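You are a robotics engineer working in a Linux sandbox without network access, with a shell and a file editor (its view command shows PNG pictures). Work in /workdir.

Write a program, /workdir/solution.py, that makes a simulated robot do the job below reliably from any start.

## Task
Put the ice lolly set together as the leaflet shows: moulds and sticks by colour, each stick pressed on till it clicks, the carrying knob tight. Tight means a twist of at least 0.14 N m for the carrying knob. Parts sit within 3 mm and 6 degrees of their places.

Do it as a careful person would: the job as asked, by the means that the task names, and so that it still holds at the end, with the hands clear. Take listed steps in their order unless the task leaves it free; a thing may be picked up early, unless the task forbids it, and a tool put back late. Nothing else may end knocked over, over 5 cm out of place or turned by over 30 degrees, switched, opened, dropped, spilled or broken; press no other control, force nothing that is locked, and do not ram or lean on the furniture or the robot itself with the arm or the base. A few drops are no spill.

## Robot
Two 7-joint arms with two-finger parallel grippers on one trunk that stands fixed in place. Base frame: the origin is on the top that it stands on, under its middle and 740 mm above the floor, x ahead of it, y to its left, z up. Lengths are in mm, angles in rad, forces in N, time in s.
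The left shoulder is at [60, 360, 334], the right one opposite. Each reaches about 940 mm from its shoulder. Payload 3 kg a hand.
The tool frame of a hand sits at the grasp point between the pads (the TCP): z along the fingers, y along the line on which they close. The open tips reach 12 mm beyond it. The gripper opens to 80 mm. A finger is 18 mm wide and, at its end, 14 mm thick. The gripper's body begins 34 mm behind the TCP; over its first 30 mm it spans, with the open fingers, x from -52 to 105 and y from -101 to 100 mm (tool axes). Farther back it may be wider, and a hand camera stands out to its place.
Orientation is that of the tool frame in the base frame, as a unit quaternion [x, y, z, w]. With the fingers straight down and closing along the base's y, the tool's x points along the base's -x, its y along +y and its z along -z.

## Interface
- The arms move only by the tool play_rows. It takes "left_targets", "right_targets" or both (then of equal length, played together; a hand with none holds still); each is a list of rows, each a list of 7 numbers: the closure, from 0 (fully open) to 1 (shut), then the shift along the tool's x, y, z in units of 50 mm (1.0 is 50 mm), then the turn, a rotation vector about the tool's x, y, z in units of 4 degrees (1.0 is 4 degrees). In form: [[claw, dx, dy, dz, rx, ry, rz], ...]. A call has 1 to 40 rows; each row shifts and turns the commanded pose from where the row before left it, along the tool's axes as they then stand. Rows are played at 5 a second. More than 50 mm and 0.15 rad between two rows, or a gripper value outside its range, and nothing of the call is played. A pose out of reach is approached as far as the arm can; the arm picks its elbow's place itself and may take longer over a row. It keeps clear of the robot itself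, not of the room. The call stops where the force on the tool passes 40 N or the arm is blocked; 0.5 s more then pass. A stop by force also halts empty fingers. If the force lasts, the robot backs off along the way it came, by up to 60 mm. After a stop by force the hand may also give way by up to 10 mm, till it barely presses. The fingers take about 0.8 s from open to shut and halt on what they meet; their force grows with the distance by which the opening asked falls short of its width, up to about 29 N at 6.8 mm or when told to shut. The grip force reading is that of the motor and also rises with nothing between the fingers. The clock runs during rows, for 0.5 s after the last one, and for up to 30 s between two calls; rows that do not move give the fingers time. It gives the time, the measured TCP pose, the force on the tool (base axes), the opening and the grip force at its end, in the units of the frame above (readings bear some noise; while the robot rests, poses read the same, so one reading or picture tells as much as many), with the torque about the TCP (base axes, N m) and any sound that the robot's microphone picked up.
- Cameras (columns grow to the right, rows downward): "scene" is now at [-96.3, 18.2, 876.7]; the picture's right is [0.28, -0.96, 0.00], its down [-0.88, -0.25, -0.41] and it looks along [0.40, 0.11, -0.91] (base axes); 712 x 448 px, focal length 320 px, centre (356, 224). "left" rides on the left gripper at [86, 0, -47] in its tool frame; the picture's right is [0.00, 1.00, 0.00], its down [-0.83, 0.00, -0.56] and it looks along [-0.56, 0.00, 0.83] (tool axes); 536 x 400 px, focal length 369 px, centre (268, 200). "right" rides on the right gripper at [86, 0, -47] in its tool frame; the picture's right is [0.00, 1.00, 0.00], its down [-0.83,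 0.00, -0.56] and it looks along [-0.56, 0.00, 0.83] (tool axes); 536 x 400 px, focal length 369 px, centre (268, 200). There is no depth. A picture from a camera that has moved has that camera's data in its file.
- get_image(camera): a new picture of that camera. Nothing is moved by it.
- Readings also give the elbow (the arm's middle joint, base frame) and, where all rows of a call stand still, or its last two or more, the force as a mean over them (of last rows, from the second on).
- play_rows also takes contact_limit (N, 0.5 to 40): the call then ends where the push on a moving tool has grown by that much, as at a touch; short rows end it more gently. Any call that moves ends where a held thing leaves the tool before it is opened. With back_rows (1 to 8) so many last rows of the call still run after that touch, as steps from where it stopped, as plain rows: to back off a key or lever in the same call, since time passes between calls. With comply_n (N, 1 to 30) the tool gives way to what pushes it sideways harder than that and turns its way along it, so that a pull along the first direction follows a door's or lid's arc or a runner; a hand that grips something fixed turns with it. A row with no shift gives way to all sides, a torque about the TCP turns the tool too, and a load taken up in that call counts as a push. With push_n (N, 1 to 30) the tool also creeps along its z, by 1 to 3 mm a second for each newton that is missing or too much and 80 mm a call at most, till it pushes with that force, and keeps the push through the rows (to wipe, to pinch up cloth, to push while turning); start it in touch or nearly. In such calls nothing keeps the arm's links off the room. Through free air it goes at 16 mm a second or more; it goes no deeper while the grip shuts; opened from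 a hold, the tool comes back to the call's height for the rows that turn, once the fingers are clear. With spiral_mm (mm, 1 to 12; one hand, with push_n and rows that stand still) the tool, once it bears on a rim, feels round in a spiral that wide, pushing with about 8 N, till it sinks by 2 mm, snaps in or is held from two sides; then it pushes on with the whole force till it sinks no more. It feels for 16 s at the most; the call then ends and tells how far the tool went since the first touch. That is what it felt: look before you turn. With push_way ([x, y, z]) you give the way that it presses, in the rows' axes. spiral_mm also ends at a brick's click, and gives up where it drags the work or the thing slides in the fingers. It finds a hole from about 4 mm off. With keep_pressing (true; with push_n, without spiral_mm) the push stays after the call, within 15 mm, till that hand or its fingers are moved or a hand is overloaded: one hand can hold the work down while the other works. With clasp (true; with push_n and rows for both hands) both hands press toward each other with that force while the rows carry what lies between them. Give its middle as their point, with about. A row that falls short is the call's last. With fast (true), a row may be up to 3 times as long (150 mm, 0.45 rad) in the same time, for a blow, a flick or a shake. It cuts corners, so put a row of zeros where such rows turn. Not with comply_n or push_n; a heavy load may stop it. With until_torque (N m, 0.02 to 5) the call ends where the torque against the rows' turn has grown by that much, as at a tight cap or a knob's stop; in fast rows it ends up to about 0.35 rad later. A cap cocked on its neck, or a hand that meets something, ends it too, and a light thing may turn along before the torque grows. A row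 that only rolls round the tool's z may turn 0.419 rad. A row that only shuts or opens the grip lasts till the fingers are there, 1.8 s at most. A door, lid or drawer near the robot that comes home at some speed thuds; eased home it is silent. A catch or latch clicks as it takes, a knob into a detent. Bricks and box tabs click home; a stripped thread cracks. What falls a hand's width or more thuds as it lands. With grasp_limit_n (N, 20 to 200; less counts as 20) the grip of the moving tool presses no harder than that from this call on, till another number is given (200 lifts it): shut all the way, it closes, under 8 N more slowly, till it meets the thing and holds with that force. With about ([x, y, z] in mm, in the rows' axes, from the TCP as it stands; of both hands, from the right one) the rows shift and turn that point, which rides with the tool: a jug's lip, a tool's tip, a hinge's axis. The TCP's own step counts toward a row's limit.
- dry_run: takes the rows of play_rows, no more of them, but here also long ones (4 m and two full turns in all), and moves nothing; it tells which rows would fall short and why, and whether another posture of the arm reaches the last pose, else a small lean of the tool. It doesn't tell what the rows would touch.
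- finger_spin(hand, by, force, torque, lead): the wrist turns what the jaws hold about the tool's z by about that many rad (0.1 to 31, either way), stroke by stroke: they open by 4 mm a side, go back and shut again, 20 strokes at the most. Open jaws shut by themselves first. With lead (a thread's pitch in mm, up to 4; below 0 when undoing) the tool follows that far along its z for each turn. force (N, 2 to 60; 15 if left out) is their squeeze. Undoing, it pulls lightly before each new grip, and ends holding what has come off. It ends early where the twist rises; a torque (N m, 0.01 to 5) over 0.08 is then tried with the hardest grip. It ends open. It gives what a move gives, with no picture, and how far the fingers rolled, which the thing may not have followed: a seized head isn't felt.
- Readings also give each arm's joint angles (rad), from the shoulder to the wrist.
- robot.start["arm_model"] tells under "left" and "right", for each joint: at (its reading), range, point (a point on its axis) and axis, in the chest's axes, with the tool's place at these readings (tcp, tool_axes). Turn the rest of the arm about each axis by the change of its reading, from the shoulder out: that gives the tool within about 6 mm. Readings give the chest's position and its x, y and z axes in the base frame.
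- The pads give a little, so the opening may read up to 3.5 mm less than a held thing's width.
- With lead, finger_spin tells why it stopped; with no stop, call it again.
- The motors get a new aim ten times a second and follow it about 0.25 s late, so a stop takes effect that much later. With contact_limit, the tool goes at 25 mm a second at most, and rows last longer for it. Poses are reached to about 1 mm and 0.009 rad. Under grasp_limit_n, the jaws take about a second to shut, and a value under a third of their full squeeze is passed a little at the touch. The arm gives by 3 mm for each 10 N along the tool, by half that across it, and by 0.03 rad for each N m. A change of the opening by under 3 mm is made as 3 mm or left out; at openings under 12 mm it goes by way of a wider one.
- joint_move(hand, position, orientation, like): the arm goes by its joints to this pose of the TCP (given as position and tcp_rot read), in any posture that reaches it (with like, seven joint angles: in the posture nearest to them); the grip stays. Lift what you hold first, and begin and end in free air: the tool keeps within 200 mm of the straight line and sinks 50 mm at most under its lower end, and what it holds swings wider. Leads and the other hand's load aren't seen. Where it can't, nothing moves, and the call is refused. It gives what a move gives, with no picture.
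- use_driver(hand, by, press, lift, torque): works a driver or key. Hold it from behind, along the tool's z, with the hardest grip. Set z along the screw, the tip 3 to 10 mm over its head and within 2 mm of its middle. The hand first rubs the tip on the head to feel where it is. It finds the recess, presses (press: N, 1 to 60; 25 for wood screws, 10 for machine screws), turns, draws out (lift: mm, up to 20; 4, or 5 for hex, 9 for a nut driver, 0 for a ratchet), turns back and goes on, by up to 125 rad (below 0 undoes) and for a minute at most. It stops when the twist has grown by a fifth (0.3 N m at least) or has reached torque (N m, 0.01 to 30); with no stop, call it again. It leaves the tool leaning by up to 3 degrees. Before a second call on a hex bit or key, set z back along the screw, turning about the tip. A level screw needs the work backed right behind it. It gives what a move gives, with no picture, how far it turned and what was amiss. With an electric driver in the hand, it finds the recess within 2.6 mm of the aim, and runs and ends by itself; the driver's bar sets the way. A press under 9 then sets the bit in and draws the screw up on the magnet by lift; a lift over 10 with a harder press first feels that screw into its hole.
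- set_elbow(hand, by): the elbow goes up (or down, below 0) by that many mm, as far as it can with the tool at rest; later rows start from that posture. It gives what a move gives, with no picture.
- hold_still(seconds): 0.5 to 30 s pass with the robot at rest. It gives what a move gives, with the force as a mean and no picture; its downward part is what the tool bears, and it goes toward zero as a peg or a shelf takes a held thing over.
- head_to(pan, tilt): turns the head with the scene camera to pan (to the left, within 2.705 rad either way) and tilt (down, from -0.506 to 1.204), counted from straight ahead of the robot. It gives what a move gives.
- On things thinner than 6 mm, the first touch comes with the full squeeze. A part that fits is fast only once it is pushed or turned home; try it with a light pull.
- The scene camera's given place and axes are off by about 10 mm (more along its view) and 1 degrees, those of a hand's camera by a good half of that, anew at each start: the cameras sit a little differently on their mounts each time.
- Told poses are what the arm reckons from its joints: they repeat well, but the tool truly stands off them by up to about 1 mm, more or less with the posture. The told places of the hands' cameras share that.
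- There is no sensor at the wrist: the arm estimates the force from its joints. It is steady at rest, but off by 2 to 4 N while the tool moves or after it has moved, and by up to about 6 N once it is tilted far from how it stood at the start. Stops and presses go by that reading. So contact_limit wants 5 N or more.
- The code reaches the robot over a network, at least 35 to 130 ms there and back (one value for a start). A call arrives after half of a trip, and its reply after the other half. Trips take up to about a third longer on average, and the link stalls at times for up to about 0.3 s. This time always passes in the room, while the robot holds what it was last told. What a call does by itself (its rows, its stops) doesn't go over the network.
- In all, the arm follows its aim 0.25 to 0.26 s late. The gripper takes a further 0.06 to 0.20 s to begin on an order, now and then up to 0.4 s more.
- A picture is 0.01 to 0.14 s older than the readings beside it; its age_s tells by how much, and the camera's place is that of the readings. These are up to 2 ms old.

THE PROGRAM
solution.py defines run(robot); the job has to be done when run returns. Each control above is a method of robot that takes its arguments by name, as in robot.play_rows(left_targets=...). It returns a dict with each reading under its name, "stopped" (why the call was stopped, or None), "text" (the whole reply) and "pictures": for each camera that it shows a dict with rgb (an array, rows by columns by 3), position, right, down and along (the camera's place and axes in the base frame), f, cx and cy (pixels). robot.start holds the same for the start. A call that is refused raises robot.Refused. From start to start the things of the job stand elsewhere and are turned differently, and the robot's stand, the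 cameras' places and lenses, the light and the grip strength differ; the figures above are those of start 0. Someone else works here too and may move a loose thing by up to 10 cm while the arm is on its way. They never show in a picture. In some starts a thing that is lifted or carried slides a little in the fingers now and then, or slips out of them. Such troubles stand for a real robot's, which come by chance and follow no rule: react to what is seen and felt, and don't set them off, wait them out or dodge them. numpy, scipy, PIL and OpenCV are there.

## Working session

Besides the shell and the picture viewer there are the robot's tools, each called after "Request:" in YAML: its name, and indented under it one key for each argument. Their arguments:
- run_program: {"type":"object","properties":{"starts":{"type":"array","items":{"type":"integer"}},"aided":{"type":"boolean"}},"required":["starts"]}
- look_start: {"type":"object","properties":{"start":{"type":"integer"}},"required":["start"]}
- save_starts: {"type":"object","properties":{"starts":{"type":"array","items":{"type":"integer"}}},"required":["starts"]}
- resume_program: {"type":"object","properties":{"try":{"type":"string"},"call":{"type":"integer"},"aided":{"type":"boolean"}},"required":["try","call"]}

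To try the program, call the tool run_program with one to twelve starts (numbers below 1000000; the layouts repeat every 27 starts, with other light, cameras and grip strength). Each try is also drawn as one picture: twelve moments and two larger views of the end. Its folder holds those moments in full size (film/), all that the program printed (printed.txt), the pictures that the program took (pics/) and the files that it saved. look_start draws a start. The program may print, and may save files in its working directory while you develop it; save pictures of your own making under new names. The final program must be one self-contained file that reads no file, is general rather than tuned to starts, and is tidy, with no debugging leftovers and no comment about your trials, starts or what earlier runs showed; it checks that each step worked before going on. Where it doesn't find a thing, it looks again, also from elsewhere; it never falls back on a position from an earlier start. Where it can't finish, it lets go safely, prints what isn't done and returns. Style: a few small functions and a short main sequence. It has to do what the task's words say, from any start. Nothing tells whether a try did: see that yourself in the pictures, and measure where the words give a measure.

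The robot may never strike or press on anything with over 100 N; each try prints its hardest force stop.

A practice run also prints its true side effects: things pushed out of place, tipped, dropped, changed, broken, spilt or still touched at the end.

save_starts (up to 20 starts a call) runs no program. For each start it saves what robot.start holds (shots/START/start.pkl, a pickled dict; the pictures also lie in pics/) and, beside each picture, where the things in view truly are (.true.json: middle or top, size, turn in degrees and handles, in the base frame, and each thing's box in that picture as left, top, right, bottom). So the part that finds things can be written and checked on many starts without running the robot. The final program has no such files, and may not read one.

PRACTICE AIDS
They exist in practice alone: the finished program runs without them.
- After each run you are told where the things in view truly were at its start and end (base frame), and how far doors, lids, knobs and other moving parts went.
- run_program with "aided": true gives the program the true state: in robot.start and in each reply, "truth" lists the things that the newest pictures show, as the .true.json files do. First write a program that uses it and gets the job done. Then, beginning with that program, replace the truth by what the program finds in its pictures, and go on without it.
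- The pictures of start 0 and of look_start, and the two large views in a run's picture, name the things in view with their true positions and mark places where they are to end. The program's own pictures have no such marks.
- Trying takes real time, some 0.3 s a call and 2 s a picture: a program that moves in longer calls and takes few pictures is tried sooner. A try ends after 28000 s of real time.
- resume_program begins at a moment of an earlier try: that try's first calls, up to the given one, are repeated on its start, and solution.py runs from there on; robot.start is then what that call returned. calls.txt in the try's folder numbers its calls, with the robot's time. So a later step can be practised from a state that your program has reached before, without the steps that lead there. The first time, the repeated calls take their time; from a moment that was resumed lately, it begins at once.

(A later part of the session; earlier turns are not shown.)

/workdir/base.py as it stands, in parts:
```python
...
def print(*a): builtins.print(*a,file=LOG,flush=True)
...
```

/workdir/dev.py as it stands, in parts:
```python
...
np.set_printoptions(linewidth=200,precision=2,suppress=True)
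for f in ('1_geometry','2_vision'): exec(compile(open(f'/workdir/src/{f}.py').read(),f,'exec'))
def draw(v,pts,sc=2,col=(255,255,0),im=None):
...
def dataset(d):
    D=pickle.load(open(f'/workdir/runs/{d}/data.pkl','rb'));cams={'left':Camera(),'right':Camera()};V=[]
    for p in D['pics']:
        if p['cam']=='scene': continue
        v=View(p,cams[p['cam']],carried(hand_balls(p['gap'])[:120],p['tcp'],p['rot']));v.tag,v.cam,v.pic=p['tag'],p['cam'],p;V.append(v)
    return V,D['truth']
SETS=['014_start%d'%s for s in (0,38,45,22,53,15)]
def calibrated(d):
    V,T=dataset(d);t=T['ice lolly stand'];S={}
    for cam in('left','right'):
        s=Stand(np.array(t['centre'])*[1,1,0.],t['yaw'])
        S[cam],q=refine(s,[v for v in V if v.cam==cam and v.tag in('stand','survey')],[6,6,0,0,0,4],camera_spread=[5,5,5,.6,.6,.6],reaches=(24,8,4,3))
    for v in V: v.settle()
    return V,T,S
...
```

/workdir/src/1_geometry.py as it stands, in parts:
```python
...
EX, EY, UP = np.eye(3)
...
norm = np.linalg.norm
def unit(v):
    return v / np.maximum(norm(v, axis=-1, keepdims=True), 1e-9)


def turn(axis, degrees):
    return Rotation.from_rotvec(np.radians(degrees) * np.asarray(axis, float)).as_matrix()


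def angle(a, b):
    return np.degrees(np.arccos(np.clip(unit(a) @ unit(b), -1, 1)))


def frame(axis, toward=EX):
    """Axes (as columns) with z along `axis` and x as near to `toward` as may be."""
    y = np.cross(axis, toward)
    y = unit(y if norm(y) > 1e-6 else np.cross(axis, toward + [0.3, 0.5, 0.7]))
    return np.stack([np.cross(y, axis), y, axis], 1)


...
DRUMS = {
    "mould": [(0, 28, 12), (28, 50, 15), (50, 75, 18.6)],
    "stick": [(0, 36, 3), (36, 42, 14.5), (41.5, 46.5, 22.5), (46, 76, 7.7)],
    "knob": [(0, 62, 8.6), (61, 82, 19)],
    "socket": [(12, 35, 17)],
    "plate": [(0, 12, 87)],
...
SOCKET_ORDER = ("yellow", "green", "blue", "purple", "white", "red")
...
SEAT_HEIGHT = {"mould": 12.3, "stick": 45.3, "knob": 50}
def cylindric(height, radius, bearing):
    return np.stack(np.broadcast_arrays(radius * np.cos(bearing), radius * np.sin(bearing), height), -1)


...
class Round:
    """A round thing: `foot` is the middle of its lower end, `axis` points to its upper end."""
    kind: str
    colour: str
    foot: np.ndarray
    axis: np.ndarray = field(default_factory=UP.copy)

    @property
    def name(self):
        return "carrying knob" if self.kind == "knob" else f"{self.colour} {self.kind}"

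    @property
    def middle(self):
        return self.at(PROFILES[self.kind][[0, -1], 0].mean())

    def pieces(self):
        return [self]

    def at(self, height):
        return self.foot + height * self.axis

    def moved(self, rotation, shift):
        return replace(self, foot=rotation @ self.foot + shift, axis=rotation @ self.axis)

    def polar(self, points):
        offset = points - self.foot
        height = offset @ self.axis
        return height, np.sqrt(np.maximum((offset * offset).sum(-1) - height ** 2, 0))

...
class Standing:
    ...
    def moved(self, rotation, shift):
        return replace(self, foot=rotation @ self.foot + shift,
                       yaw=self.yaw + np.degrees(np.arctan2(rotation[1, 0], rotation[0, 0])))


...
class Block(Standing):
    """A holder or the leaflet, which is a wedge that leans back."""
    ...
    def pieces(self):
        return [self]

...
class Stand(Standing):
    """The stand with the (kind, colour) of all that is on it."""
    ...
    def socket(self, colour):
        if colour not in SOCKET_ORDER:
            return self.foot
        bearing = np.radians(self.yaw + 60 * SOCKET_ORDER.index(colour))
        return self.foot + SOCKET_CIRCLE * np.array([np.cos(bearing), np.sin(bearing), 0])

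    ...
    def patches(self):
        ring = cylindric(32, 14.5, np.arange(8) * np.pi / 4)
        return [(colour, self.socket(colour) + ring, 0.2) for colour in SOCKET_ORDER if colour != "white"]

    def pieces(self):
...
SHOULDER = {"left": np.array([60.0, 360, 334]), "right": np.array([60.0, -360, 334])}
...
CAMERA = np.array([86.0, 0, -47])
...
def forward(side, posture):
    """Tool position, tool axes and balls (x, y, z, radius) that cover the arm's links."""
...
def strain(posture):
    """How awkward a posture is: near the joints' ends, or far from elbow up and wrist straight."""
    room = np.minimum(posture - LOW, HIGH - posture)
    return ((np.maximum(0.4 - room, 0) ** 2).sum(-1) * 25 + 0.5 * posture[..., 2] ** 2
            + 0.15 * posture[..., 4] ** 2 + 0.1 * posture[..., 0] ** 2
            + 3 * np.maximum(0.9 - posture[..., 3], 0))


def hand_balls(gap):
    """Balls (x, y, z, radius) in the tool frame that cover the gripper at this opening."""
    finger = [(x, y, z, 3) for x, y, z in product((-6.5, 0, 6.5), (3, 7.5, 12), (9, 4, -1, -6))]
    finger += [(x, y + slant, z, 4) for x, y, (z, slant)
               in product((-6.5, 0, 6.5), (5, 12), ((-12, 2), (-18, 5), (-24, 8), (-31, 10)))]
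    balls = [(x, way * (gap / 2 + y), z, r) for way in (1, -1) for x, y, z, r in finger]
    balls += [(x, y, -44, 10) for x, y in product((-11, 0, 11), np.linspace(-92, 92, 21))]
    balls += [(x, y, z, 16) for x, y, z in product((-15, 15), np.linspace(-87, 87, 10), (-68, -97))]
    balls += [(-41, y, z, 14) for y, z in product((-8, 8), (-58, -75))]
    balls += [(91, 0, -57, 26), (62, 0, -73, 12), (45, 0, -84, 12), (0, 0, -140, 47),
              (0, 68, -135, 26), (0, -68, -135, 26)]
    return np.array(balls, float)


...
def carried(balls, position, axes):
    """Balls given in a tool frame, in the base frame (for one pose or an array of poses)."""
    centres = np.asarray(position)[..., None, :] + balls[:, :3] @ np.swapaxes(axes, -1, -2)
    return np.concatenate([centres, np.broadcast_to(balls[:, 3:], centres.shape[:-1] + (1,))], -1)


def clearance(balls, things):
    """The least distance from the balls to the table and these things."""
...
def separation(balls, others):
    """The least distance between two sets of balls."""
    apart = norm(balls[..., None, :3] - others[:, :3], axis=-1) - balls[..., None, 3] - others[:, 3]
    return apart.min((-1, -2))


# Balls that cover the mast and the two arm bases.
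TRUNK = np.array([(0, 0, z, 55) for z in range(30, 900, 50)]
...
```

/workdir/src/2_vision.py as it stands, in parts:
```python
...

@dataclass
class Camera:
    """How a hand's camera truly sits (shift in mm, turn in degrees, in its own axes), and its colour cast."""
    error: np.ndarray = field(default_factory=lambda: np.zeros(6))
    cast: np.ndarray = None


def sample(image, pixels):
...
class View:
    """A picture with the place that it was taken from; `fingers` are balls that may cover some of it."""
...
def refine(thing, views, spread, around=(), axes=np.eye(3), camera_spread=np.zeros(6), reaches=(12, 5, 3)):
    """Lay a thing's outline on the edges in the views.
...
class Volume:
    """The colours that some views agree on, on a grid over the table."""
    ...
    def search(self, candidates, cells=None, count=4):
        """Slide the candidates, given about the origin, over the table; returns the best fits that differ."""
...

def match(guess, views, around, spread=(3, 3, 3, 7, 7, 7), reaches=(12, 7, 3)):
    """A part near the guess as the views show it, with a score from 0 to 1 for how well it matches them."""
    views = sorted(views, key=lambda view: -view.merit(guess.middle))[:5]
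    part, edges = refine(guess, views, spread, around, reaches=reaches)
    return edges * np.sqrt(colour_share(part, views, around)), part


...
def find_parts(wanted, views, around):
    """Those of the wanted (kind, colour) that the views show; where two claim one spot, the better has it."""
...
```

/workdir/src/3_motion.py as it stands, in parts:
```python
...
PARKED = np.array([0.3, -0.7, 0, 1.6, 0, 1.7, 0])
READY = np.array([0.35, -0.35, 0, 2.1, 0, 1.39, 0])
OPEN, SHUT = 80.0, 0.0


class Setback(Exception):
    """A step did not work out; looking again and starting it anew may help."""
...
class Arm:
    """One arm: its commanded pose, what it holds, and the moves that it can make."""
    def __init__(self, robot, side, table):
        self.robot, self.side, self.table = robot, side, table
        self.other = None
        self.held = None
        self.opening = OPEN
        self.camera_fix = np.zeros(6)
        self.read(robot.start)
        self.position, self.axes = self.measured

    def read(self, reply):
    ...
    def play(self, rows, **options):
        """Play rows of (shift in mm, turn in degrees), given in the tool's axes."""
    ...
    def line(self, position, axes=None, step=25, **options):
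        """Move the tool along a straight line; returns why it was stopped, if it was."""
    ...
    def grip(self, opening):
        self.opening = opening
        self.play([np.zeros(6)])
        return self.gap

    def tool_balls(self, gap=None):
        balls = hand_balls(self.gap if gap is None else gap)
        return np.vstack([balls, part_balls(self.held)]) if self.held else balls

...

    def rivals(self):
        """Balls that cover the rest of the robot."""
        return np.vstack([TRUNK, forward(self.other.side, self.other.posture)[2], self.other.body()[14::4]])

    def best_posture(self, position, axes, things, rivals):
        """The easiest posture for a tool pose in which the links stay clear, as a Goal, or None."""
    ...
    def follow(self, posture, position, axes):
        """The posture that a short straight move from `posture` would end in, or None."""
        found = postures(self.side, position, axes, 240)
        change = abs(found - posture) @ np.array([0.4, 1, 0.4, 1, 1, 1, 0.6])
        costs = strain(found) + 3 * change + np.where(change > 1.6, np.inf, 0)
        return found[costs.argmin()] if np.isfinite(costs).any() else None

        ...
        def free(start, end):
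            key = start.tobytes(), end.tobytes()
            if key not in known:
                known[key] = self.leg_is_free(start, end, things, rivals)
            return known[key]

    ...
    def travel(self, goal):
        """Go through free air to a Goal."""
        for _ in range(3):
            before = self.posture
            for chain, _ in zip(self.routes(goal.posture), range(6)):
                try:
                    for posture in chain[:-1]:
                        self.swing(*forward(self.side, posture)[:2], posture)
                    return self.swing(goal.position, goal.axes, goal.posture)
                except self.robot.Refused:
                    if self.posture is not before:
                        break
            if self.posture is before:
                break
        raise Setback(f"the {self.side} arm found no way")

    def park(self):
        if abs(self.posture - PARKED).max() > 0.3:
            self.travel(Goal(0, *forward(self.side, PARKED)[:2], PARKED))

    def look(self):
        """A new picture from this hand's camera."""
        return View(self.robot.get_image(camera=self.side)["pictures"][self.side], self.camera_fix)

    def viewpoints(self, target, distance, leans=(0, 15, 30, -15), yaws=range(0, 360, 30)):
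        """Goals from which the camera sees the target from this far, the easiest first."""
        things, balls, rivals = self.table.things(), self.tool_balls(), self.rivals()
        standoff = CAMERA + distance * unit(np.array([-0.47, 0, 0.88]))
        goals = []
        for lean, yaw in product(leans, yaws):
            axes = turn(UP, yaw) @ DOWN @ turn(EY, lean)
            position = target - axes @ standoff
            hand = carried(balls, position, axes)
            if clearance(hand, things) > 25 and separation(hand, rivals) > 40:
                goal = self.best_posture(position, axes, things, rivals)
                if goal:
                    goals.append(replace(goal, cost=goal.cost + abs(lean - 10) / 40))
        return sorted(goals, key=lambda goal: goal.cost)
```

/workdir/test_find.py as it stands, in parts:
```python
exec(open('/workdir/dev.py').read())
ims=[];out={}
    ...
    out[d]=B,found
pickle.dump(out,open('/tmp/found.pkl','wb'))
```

View /workdir/v/a.png

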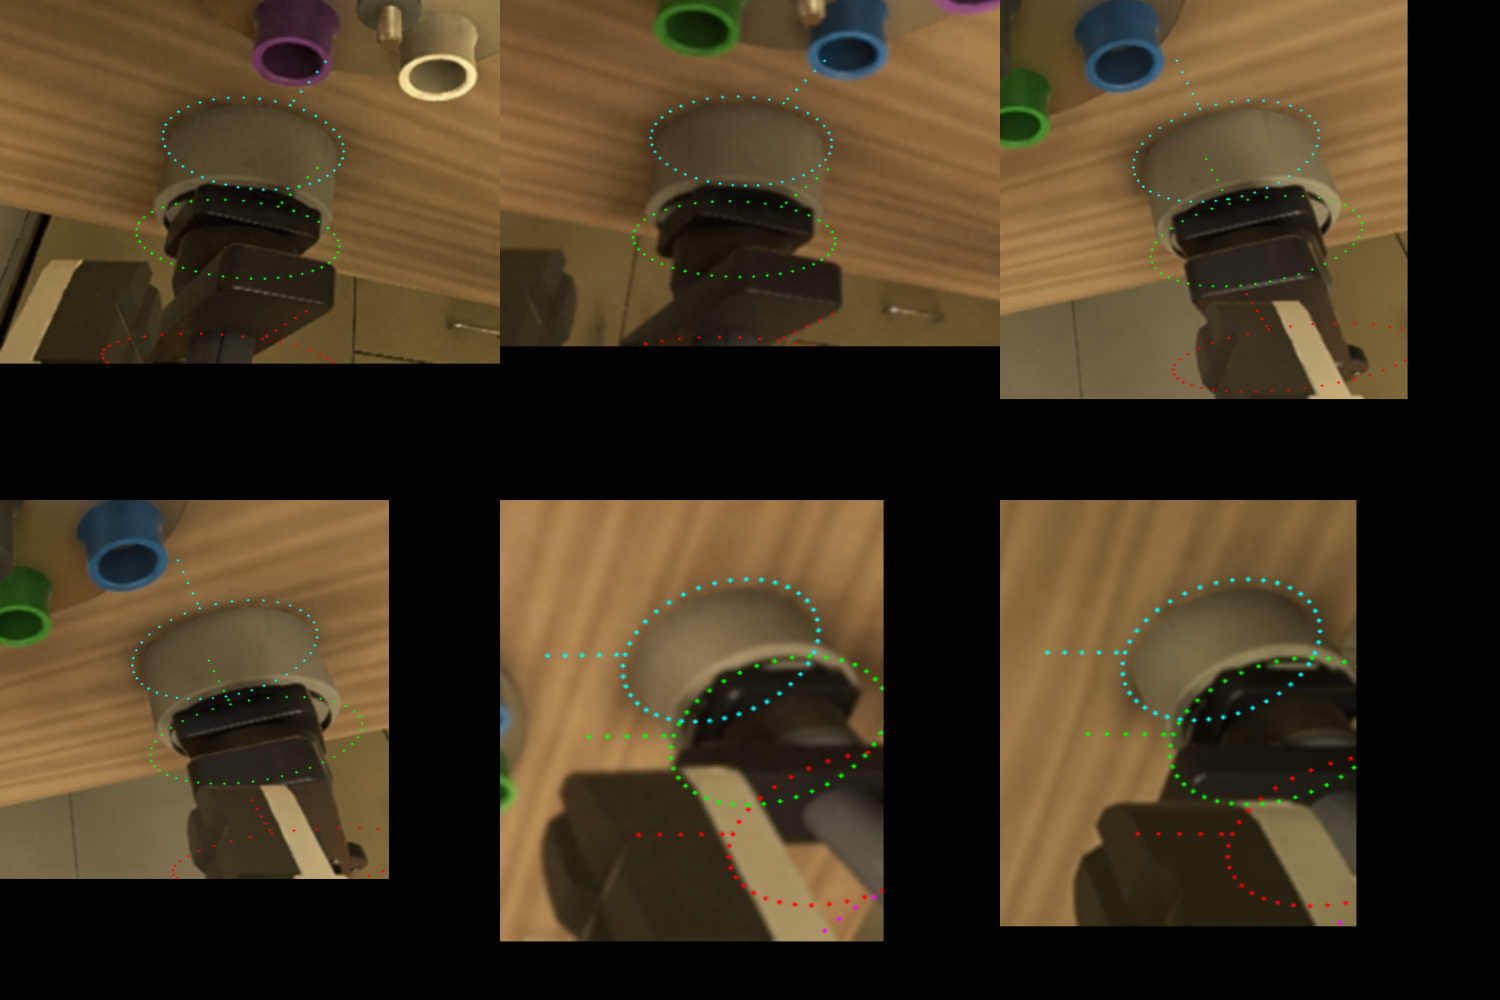

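```bash
cd /workdir; python - <<'E'
s=open('src/1_geometry.py').read()
a=s.index("# Balls that cover the mast")
s=s[:a]+'''# Balls that cover the mast with its foot, and the two arm bases.
TRUNK = np.array([(0, 0, 25, 58), (25, 0, 80, 56)] + [(0, 0, z, 34) for z in range(130, 900, 35)]
                 + [(60, y, z, r) for y in (-360, 360)
                    for z, r in ((0, 100), (80, 78), (160, 68), (240, 66), (334, 68))], float)
'''
s=s.replace('''        ring = cylindric(32, 14.5, np.arange(8) * np.pi / 4)
        return [(colour, self.socket(colour) + ring, 0.2) for colour in SOCKET_ORDER if colour != "white"]
''','''        bearings = np.arange(8) * np.pi / 4
        return [(colour, self.socket(colour) + cylindric(87 if ("mould", colour) in self.fitted else 32, 15, bearings),
                 0.2) for colour in SOCKET_ORDER if colour != "white"]
''')
s=s.replace('''    @property
    def name(self):''','''    @property
    def key(self):
        return self.kind, self.colour

    @property
    def name(self):''')
open('src/1_geometry.py','w').write(s)

s=open('src/3_motion.py').read()
s=s.replace("self.camera_fix = np.zeros(6)","self.camera = Camera()")
s=s.replace('''        return View(self.robot.get_image(camera=self.side)["pictures"][self.side], self.camera_fix)
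''','''        fingers = np.vstack([carried(finger_balls(arm.gap), *arm.measured) for arm in (self, self.other)])
        return View(self.robot.get_image(camera=self.side)["pictures"][self.side], self.camera, fingers)

    def load(self):
        """What the hand holds, in the base frame."""
        return self.held.moved(self.measured[1], self.measured[0])

    def hold(self, part):
        self.held = part.moved(self.measured[1].T, -self.measured[0] @ self.measured[1])
''')
s=s.replace('''            if clearance(hand, things) > 25 and separation(hand, rivals) > 40:''','''            if clearance(hand, things) > 25 and separation(hand, rivals) > 45:''')
open('src/3_motion.py','w').write(s)

s=open('src/1_geometry.py').read()
s=s.replace('''def hand_balls(gap):
    """Balls (x, y, z, radius) in the tool frame that cover the gripper at this opening."""
''','''def finger_balls(gap):
    """Balls (x, y, z, radius) in the tool frame that cover the fingers at this opening."""
''').replace('''    balls = [(x, way * (gap / 2 + y), z, r) for way in (1, -1) for x, y, z, r in finger]
    balls += [(x, y, -44''','''    return np.array([(x, way * (gap / 2 + y), z, r) for way in (1, -1) for x, y, z, r in finger])


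def hand_balls(gap):
    """The same for the whole hand, with its camera."""
    balls = [(x, y, -44''').replace('''(0, -68, -135, 26)]
    return np.array(balls, float)''','''(0, -68, -135, 26)]
    return np.vstack([finger_balls(gap), balls])''')
open('src/1_geometry.py','w').write(s)
E
cat > src/4_table.py <<'E'


# ---------------------------------------------------------------- finding things

STEPS = [(kind, colour) for kind in ("mould", "stick")
         for colour in ("blue", "green", "purple", "yellow", "white", "red")] + [("knob", "grey")]
# Spots (x, y) that the left hand's camera looks at from high up, with the hand's yaw and lean; mirrored for the right.
OVERVIEW = ((330, 280, 0, 30), (340, 260, -90, 5), (330, 40, -40, 30))
WIDER_OVERVIEW = ((220, 120, -30, 20), (380, 470, 20, 30), (430, 230, -45, 10), (200, 480, 60, 10))


class Table:
    """What is known of the things on the table."""

    def __init__(self):
        self.stand = self.leaflet = None
        self.holders = []
        self.loose = {}
        self.done_up = set()

    def things(self, but=None):
        fixed = [piece for thing in (self.stand, self.leaflet) if thing for piece in thing.pieces()]
        return fixed + self.holders + [part for key, part in self.loose.items() if key != but]

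    @property
    def fitted(self):
        return self.stand.fitted if self.stand else ()


def overview(arm, spots):
    arm.other.park()
    if not arm.held:
        arm.grip(OPEN)
    sign, views = (1 if arm.side == "left" else -1), []
    for x, y, yaw, lean in spots:
        for goal in arm.viewpoints(np.array([x, sign * y, 0.0]), 480, (lean,), (sign * yaw,)):
            arm.travel(goal)
            views.append(arm.look())
    return views


def look_around(arm, target, distance, count):
    """Pictures of a spot from several sides."""
    arm.other.park()
    goals, views = arm.viewpoints(target, distance), []
    while goals and len(views) < count:
        def cost(goal):
            sight = target - goal.position - goal.axes @ CAMERA
            alike = sum(np.exp(-(angle(sight, target - view.eye) / 30) ** 2) for view in views)
            return goal.cost + 0.2 * abs(goal.posture - arm.posture).max() + 6 * alike
        goal = min(goals, key=cost)
        goals.remove(goal)
        try:
            arm.travel(goal)
        except NoWay:
            goals = goals[::2]
            continue
        views.append(arm.look())
    if not views:
        raise Setback(f"the {arm.side} hand found no place to look from")
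    return views


def find_block(kind, volume, around):
    yaws = range(-30, 31, 5) if kind == "leaflet" else range(-90, 90, 6)
    (score, block), = volume.search([Block(kind, np.zeros(3), yaw) for yaw in yaws], count=1)
    if score < 0.3:
        raise Setback(f"the {kind} is not to be seen")
    return refine(block, volume.views, (6, 6, 0, 0, 0, 3), around, reaches=(12, 4))[0]


def find_stand(volume, fitted):
    (score, stand), = volume.search([Stand(np.zeros(3), yaw, fitted) for yaw in range(0, 360, 8)], count=1)
    if score < 0.3:
        raise Setback("the stand is not to be seen")
    return stand


def calibrate(arm, table, views):
    """Find how the hand's camera truly sits, from pictures of the stand; returns all the pictures."""
    volume = Volume(views, 8)
    table.leaflet = find_block("leaflet", volume, [])
    table.stand = find_stand(volume, table.fitted)
    views = views + look_around(arm, table.stand.foot + UP * 35, 210, 3)
    table.stand, edges = refine(table.stand, views, (6, 6, 0, 0, 0, 4), [table.leaflet],
                                camera_spread=(5, 5, 5, 0.6, 0.6, 0.6), reaches=(36, 14, 7, 3, 3))
    if edges < 0.5:
        arm.camera = Camera()
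        raise Setback(f"the {arm.side} camera does not show the stand clearly")
    arm.camera.calibrated = True
    return views


def with_pin(holder, moulds):
    """The mould holder and its pin for the knob, which is on the side away from the moulds."""
    pins = [Round("pin", "wood", holder.foot + turn(UP, holder.yaw + yaw) @ EX * 75) for yaw in range(0, 360, 90)]
    return [holder, max(pins, key=lambda pin: sum(norm(pin.foot - mould.foot) for mould in moulds))]


def take_stock(arms, table, views):
    """Find everything that is on the table in these pictures; returns the parts that are missing."""
    volume = Volume(views, 8)
    table.leaflet = find_block("leaflet", volume, [])
    table.stand = refine(find_stand(volume, table.fitted), views, (5, 5, 0, 0, 0, 4), [table.leaflet],
                         reaches=(20, 7, 3))[0]
    holders = [find_block(kind, volume, table.stand.pieces()) for kind in ("mould holder", "stick holder")]
    known, table.holders, table.loose = table.holders, holders, {}
    wanted = [key for key in STEPS if key not in table.fitted + tuple(arm.held.key for arm in arms if arm.held)]
    for key in wanted[:1]:
        score, part = match(table.stand.seat(*key), views, table.things(), (2, 2, 6, 5, 5, 0))
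        if score > 0.45:
            table.loose[key] = part
    found = find_parts([key for key in wanted if key not in table.loose], views, table.things())
    table.loose.update((part.key, part) for part in found)
    moulds = [part for part in found if part.kind == "mould"]
    table.holders += known[2:] or with_pin(holders[0], moulds)[1:]
    return [key for key in wanted if key not in table.loose]


def survey(arms, table):
    """Look over the whole table with both hands, and from further places if a part is missing."""
    views = []
    for arm in arms:
        seen = overview(arm, OVERVIEW)
        views += seen if arm.camera.calibrated else calibrate(arm, table, seen)
    if take_stock(arms, table, views):
        take_stock(arms, table, views + [view for arm in arms[::-1] for view in overview(arm, WIDER_OVERVIEW)])


def see_again(table, key, views, spread):
    """Bring a loose part's place up to date; it has to be about where it was."""
    score, part = match(table.loose[key], views, table.things(but=key), spread, (24, 9, 3))
    if score < 0.36:
        raise Setback(f"the {part.name} is not where it was")
    table.loose[key] = part
    return part


def see_stand(table, view, around, spread=(3, 3, 0.5, 0, 0, 2)):
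    stand, edges = refine(table.stand, [view], spread, around, reaches=(24, 8, 3))
    if edges < 0.38:
        raise Setback("the stand is not where it was")
    table.stand = replace(stand, foot=stand.foot * [1, 1, 0])
    return stand
E
cat > src/5_job.py <<'E'


# ---------------------------------------------------------------- planning how to hold a part

# Heights above a part's foot at which it is held: to be put in, and to be handed over.
UPPER_GRIP = {"mould": 66, "stick": 64, "knob": 75}
LOWER_GRIPS = {"mould": (16, 8), "stick": (17, 10, 23), "knob": (32, 22, 12)}
HOVER = 90


@dataclass
class Grasp:
    """How an arm takes a part: at which height, pitched by how much against its axis, and with which tool axes."""
    arm: Arm
    height: float
    pitch: float
    axes: np.ndarray
    opening: float
    hover: Goal = None

    def pose(self, part):
        """The tool's position and axes for the part as it now lies."""
        across = frame(-part.axis, self.axes @ turn(EY, -self.pitch) @ EX)
        return part.at(self.height), across @ turn(EY, self.pitch)


def width_at(kind, height):
    return 2 * max(radius for low, high, radius in DRUMS[kind] if low <= height <= high)


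def in_hand(part, height, pitch):
    """A part in the tool's frame, held that way."""
    axis = turn(EY, -pitch) @ -UP
    return replace(part, foot=-height * axis, axis=axis)


def reach(arm, position, axes, back, gap, things, rivals):
    """The Goal from which the tool can go straight by `-back` to this pose, or None if it is not free."""
    hand = carried(hand_balls(gap), position + np.outer((0, 0.15, 0.3, 0.6, 1), back), axes)
    room = clearance(hand, things).min()
    if room < 1 or separation(hand[0], rivals) < 12 or separation(hand[-1], rivals) < 42:
        return None
    there = arm.best_posture(position, axes, things, rivals)
    above = arm.follow(there.posture, position + back, axes) if there else None
    if above is None or separation(forward(arm.side, above)[2][4:], rivals) < 42:
        return None
    return Goal(max(there.cost, strain(above)) + 4 / (room + 1), position + back, axes, above)


def grasps(arm, part, ways, rivals):
    """All free Grasps of a part by this arm in the given ways (height, pitch)."""
    things, found = arm.table.things(but=part.key), []
    for (height, pitch), roll in product(ways, range(0, 360, 15)):
        axes = frame(-part.axis) @ turn(UP, roll) @ turn(EY, pitch)
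        if axes[2, 2] > -0.55 and part.foot[2] < 150:
            continue
        for spare in (18, 10):
            gap = width_at(part.kind, height) + spare
            if clearance(carried(hand_balls(gap), part.at(height), axes), [part]) < 0.5:
                continue
            hover = reach(arm, part.at(height), axes, -HOVER * axes[:, 2], gap, things, rivals)
            if hover:
                cost = hover.cost + 4 / spare + 1 + axes[2, 2] + 0.15 * abs(hover.posture - arm.posture).max()
                found.append(Grasp(arm, height, pitch, axes, gap, replace(hover, cost=cost)))
                break
    return found


def placements(arm, held, rivals):
    """Goals above the part's seat from which this arm can lower it in, the easiest first."""
    seat, things = arm.table.stand.seat(*held.key), arm.table.things(but=held.key)
    gap = width_at(held.kind, UPPER_GRIP[held.kind]) + 14
    goals = []
    for roll in range(0, 360, 15):
        axes = turn(UP, roll) @ frame(held.axis).T
        goals.append(reach(arm, seat.foot - axes @ held.foot, axes, UP * (150 - seat.foot[2]), gap, things, rivals))
    return sorted(filter(None, goals), key=lambda goal: goal.cost + 0.15 * abs(goal.posture - arm.posture).max())


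def choose_grasp(arms, part, pitches=(0, 15, -15, 30, -30), hand_over=True):
    """The best Grasp from which the part can be put in, straight away or by way of the other hand."""
    upper, options = UPPER_GRIP[part.kind], []
    for pitch, arm in product(pitches, arms):
        if options and min(cost for cost, _ in options) < abs(pitch) / 12 + 1:
            break
        found = grasps(arm, part, [(upper, pitch)], arm.rivals(PARKED))
        goals = placements(arm, in_hand(part, upper, pitch), arm.rivals(PARKED)) if found else []
        options += [(grasp.hover.cost + goals[0].cost + abs(pitch) / 12, grasp) for grasp in found if goals]
    if hand_over and min([cost for cost, _ in options] + [9]) > 5:
        for arm, (rank, height) in product(arms, enumerate(LOWER_GRIPS[part.kind])):
            ways = [(height, -pitch) for pitch in range(60, 181, 15)]
            options += [(grasp.hover.cost + 4 + rank / 3 + abs(grasp.pitch + 100) / 60, grasp)
                        for grasp in grasps(arm, part, ways, arm.rivals(PARKED))]
    if not options:
        raise Setback(f"neither hand can get at the {part.name}")
    return min(options, key=lambda option: option[0])[1]


def meeting(giver):
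    """Where the giver holds the part out, as a Goal, and the Grasp with which the other hand takes it."""
    taker, held, things = giver.other, giver.held, giver.table.things()
    side, upper = (1 if taker.side == "left" else -1), UPPER_GRIP[held.kind]
    offers = []
    for x, rise, bearing, roll in product((330, 400), (20, 45, 70), (60, 90, 120), range(0, 360, 30)):
        axes = turn(UP, side * bearing) @ turn(EY, 90 - rise) @ turn(UP, roll) @ frame(held.axis).T
        position = np.array([x, 0, 390]) - axes @ held.at(upper)
        if axes[2, 2] < 0.1 and clearance(carried(giver.tool_balls(), position, axes), things) > 30:
            goal = giver.best_posture(position, axes, things, giver.rivals(PARKED))
            offers += [replace(goal, cost=goal.cost + abs(rise - 50) / 40)] if goal else []
    best = []
    for offer in sorted(offers, key=lambda goal: goal.cost)[:12]:
        rivals = np.vstack([TRUNK, forward(giver.side, offer.posture)[2],
                            carried(hand_balls(giver.gap)[len(finger_balls(0)):], offer.position, offer.axes)])
        found = grasps(taker, held.moved(offer.axes, offer.position), [(upper, 0)], rivals)
        best += [(offer.cost + grasp.hover.cost, offer, grasp) for grasp in found]
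    if not best:
        raise Setback(f"the hands find no way to pass the {held.name}")
    return min(best, key=lambda option: option[0])[1:]


# ---------------------------------------------------------------- the steps of the job

def close_on(grasp, part):
    """From the hover, put the fingers round the part and shut them."""
    arm = grasp.arm
    position, axes = grasp.pose(part)
    arm.line(position - 35 * axes[:, 2], axes)
    if arm.line(position, step=6, contact_limit=11) and norm(arm.position - position) > 4:
        raise Setback(f"the fingers met something on their way to the {part.name}")
    if abs(arm.grip(SHUT) - width_at(part.kind, grasp.height)) > 4.5:
        arm.grip(grasp.opening)
        raise Setback(f"the fingers missed the {part.name}")
    arm.hold(part)
    axis = unit(arm.held.axis * [1, 0, 1])
    arm.held = replace(part, foot=arm.held.at(grasp.height) * [1, 0, 1] - grasp.height * axis, axis=axis)


def take(arms, table, key, **choices):
    """Grip a loose part; returns the arm that has it."""
    part, views = table.loose[key], []
    if angle(part.axis, UP) > 8:
        arm = min(arms, key=lambda arm: abs(norm((part.middle - SHOULDER[arm.side])[:2]) - 520))
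        views = look_around(arm, part.middle, 200, 2)
        part = see_again(table, key, views, (3, 3, 3, 6, 6, 6))
    grasp = choose_grasp(arms, part, **choices)
    arm = grasp.arm
    arm.other.park()
    arm.grip(grasp.opening)
    arm.travel(grasp.hover)
    part = see_again(table, key, [arm.look()], (1.5, 1.5, 0.5, 2, 2, 2) if views else (2, 2, 1.2, 3, 3, 3))
    close_on(grasp, part)
    del table.loose[key]
    return arm


def hand_over(giver):
    """Pass the part to the other hand, which takes it by its upper end; returns that arm."""
    offer, grasp = meeting(giver)
    taker = grasp.arm
    taker.park()
    giver.travel(offer)
    taker.grip(grasp.opening)
    taker.travel(grasp.hover)
    score, part = match(giver.load(), [taker.look()], [], (3, 3, 3, 7, 7, 7), (36, 12, 3))
    if score < 0.3:
        raise Setback(f"the {part.name} is not as it should be in the {giver.side} hand")
    close_on(grasp, part)
    giver.let_go(giver.gap + 22)
    giver.park()
    return taker


def aim(arm, table, height, spread):
    """Look at the stand and the held part, and bring the part's foot over its seat at this height."""
    view = arm.look()
    score, part = match(arm.load(), [view], table.things(), spread, (24, 9, 3), arm.measured[1])
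    if score < 0.3:
        raise Setback(f"the {part.name} is not as it should be in the hand")
    arm.hold(part)
    stand = see_stand(table, view, [part])
    upright = Rotation.from_rotvec(np.cross(part.axis, UP)).as_matrix() @ arm.measured[1]
    spot = stand.socket(part.colour) + UP * height
    arm.line(spot - upright @ arm.held.foot, upright, step=20)


def bring(arm, table):
    """Carry the held part to just above its seat."""
    goals = placements(arm, arm.held, arm.rivals(PARKED))
    if not goals:
        raise Setback(f"the {arm.side} hand cannot get the {arm.held.name} to its place")
    arm.other.park()
    arm.travel(goals[0])
    mouth = {"mould": 35, "stick": 87.5, "knob": 64}[arm.held.kind]
    aim(arm, table, mouth + 12, (1.5, 0.5, 3, 0.7, 4, 0.7))
    aim(arm, table, {"mould": 38, "stick": 56, "knob": 67}[arm.held.kind], (0.7, 0.4, 2, 0.4, 1.5, 0.4))


def press(arm, table, force):
    """Push the held part down into its seat."""
    key, still = arm.held.key, [np.zeros(6)] * 14
    way = (-UP @ arm.axes).tolist()
    reply = arm.play(still, push_n=force, push_way=way)
    if "snap" in str(reply.get("heard")) or "click" in str(reply.get("heard")):
        table.done_up.add(key)
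    return arm.load().foot[2] - SEAT_HEIGHT[key[0]]


def put_in(arm, table):
    kind = arm.held.kind
    bring(arm, table)
    force, allowed = {"mould": (9, 6), "stick": (15, 6), "knob": (7, 11)}[kind]
    if press(arm, table, force) > allowed:
        arm.play([np.zeros(6)] * 6, push_n=force, push_way=(-UP @ arm.axes).tolist(), spiral_mm=3)
        if arm.load().foot[2] - SEAT_HEIGHT[kind] > allowed:
            raise Setback(f"the {arm.held.name} did not go in")


def tighten(arm, table):
    """Screw the gripped knob down until the twist has risen."""
    key, arm.held = arm.held.key, None
    for _ in range(6):
        reply = arm.read(arm.robot.finger_spin(hand=arm.side, by=14, force=15, torque=0.25, lead=1.25))
        arm.position, arm.axes = arm.measured
        if reply["stopped"]:
            break
    if "twist" in (reply["stopped"] or ""):
        table.done_up.add(key)


def is_started(part, table):
    """Whether a part stands in its own seat, though perhaps not all the way down."""
    off = part.foot - table.stand.seat(*part.key).foot
    return norm(off[:2]) < 4 and off[2] < 12 and angle(part.axis, UP) < 8


def check_seat(arm, table, key):
    """Look at a part that has been put in, and count it as fitted if it is home."""
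    view = arm.look()
    stand = see_stand(table, view, [table.stand.seat(*key)])
    seat = stand.seat(*key)
    score, part = match(seat, [view], table.things(), (0.4, 0.4, 5, 0.8, 0.8, 0), (24, 9, 3))
    if score < 0.35:
        raise Setback(f"the {part.name} is not in its place")
    if (part.foot - seat.foot)[2] < 2.5 and (key[0] == "mould" or key in table.done_up):
        table.stand = replace(table.stand, fitted=table.fitted + (key,))
    else:
        table.loose[key] = part


def advance(arms, table, key):
    """Take one part a stage further: from where it lies into its seat, or from there home."""
    arm = next((arm for arm in arms if arm.held), None)
    if not arm and key not in table.loose:
        raise Setback(f"the {table.stand.seat(*key).name} is nowhere to be seen")
    if not arm and is_started(table.loose[key], table):
        arm = take(arms, table, key, pitches=(0,), hand_over=False)
        if key[0] == "knob":
            tighten(arm, table)
        else:
            press(arm, table, 24)
            table.done_up.add(key)
    else:
        if not arm:
            arm = take(arms, table, key)
            arm.line(arm.position + UP * 110)
        if arm.held.polar(np.zeros(3))[0] < 45:
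            arm = hand_over(arm)
        put_in(arm, table)
    arm.let_go(width_at(key[0], UPPER_GRIP[key[0]]) + 14)
    check_seat(arm, table, key)


def stand_back(arms):
    """After a setback, bring both hands into free air."""
    for arm in sorted(arms, key=lambda arm: bool(arm.held)):
        if not arm.held and abs(arm.posture - PARKED).max() > 0.3:
            arm.let_go(min(arm.gap + 12, OPEN))
        elif arm.position[2] < 220:
            arm.line(arm.position + UP * 110)


def run(robot):
    table = Table()
    arms = left, right = Arm(robot, "left", table), Arm(robot, "right", table)
    left.other, right.other = right, left
    for arm in arms:
        arm.line(np.append(arm.position[:2], 470), step=40)
    for _ in range(8):
        try:
            survey(arms, table)
            for key in STEPS:
                for _ in range(4):
                    if key not in table.fitted:
                        advance(arms, table, key)
            break
        except Setback as setback:
            print(setback)
            stand_back(arms)
    for arm in arms:
        arm.park()
E
python - <<'E'
s=open('/workdir/src/3_motion.py').read()
s=s.replace('''

@dataclass
class Goal''','''

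class NoWay(Setback):
    """An arm cannot get to a goal."""


@dataclass(eq=False)
class Goal''').replace('raise Setback(f"the {self.side} arm found no way")','raise NoWay(f"the {self.side} arm found no way")')
s=s.replace('''    def rivals(self):
        """Balls that cover the rest of the robot."""
        return np.vstack([TRUNK, forward(self.other.side, self.other.posture)[2], self.other.body()[14::4]])
''','''    def rivals(self, posture=None):
        """Balls that cover the rest of the robot, with the other arm as it stands or in this posture."""
        body = self.other.body(posture)
        return np.vstack([TRUNK, body[:14], body[14::3]])
''')
s=s.replace('''    def tool_balls(''','''    def let_go(self, opening):
        """Open the fingers and draw back along them."""
        self.held = None
        self.grip(opening)
        self.line(self.position - HOVER * self.axes[:, 2])

    def tool_balls(''')
s=s.replace("OPEN, SHUT = 80.0, 0.0\n","OPEN, SHUT = 80.0, 0.0\nHOVER = 90\n")
open('/workdir/src/3_motion.py','w').write(s)
s=open('/workdir/src/5_job.py').read().replace("HOVER = 90\n","");open('/workdir/src/5_job.py','w').write(s)
s=open('/workdir/src/2_vision.py').read()
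s=s.replace("    cast: np.ndarray = None\n","    cast: np.ndarray = None\n    calibrated: bool = False\n")
s=s.replace("reaches=(12, 7, 3)):\n    \"\"\"A part near","reaches=(12, 7, 3), axes=np.eye(3)):\n    \"\"\"A part near").replace("refine(guess, views, spread, around, reaches=reaches)","refine(guess, views, spread, around, axes, reaches=reaches)")
open('/workdir/src/2_vision.py','w').write(s)
E
cat > build.sh <<'E'
#!/bin/bash
# build.sh [dev]  -> solution.py
cd /workdir; cat src/[1-9]_*.py > solution.py
[ -n "$1" ] && cat "$1" >> solution.py
python -m py_compile solution.py
E
chmod +x build.sh
cat > test_plan.py <<'E'
exec(open('/workdir/dev.py').read())
for f in ('3_motion','4_table','5_job'): exec(compile(open(f'/workdir/src/{f}.py').read(),f,'exec'))
F=pickle.load(open('/tmp/found.pkl','rb'))
class Rb: start=pickle.load(open('shots/0/start.pkl','rb'))
for d in SETS:
    V,T=dataset(d);t=T['ice lolly stand'];B,found=F[d];tb=Table();tb.stand=Stand(np.array(t['centre'])*[1,1,0.],t['yaw']);tb.leaflet=B[2];tb.holders=B[:2];tb.loose={(p.kind,p.colour):p for p in found}
    arms=L,R=Arm(Rb,'left',tb),Arm(Rb,'right',tb);L.other,R.other=R,L;L.posture=R.posture=PARKED;print(d,end=' ')
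    for key in STEPS:
        p=tb.loose[key];t0=time.time()
        try:
            g=choose_grasp(arms,p);s=f'{key[0][0]}{key[1][0]}:{g.arm.side[0]}{g.pitch}/{g.hover.cost:.1f}'
            if g.height<45:
                g.arm.held=in_hand(p,g.height,g.pitch);g.arm.gap=width_at(p.kind,g.height);o,h=meeting(g.arm);s+=f'[h{g.height} z{angle(g.axes[:,2],-UP):.0f} meet {o.cost:.1f} {h.hover.cost:.1f}]'
        except Setback as e: s=f'<<{e}>>'
        L.held=R.held=None;print(s,f'({time.time()-t0:.0f}s)' if time.time()-t0>2 else '',end=' ',flush=True)
        del tb.loose[key];tb.stand=replace(tb.stand,fitted=tb.fitted+(key,))
    print()
E
python test_plan.py
```

```text
014_start0 mb:r30/1.0 (4s) mg:r-30/1.1 (4s) mp:r-15/0.8 (3s) my:r30/1.2 (3s) mw:r-15/0.7  mr:r-15/0.7 (3s) sb:l0/0.8 (3s) sg:r30/1.5 (5s) sp:l0/0.8  sy:r15/0.7 (3s) sw:l0/0.8  sr:l15/0.8  kg:l-90/1.8[h32 z22 meet 0.2 0.9] (4s) 
014_start38 mb:r0/0.7  mg:r0/0.6  mp:l15/0.9 (3s) my:r-15/0.9 (3s) mw:r0/0.7  mr:r0/0.7  <<neither hand can get at the blue stick>>  sg:r0/1.3  sp:r0/0.7  sy:r0/0.7  sw:r0/0.7  sr:r-105/0.6[h17 z14 meet 0.6 0.5] (5s) <<neither hand can get at the carrying knob>>  
014_start45 mb:r0/0.6  mg:r0/0.6  mp:r0/0.7  my:r15/0.8 (3s) mw:r0/0.6  mr:l15/1.2 (3s) sb:l0/0.7  sg:l0/0.8  sp:l0/0.8  sy:l0/0.7  sw:r-105/0.6[h17 z21 meet 0.6 0.5] (5s) <<neither hand can get at the red stick>>  <<neither hand can get at the carrying knob>>  
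014_start22 mb:r0/0.7  mg:r0/0.6  mp:r0/0.7  my:r0/1.3  mw:r0/0.6  mr:r0/0.6  sb:l0/0.7  sg:l0/0.8  sp:l0/0.8  sy:l0/0.8  sw:r-135/1.2[h17 z15 meet 0.4 0.9] (5s) sr:r-120/2.4[h17 z36 meet 0.3 0.9] (5s) <<neither hand can get at the carrying knob>>  
014_start53 mb:r0/0.7  mg:r0/0.6  mp:r0/1.4  my:r0/0.8  mw:r0/0.7  mr:r0/0.6  sb:l0/0.7  sg:l0/0.8  sp:r0/0.7  sy:r0/0.7  sw:r-15/0.9  sr:l-105/1.0[h17 z15 meet 0.6 0.5] (5s) kg:l-15/4.1  
014_start15 mb:r0/0.7 (3s) mg:r-15/0.7 (3s) mp:l-30/4.0 (4s) my:r-30/1.3 (2s) mw:r30/0.9 (3s) mr:r0/0.7  sb:l15/0.8 (5s) sg:l15/0.8  sp:l-15/0.8 (2s) sy:l-105/1.2[h17 z15 meet 0.2 0.9] (5s) sw:l0/0.8  sr:l0/0.9  kg:r-15/0.6 (3s) 
```

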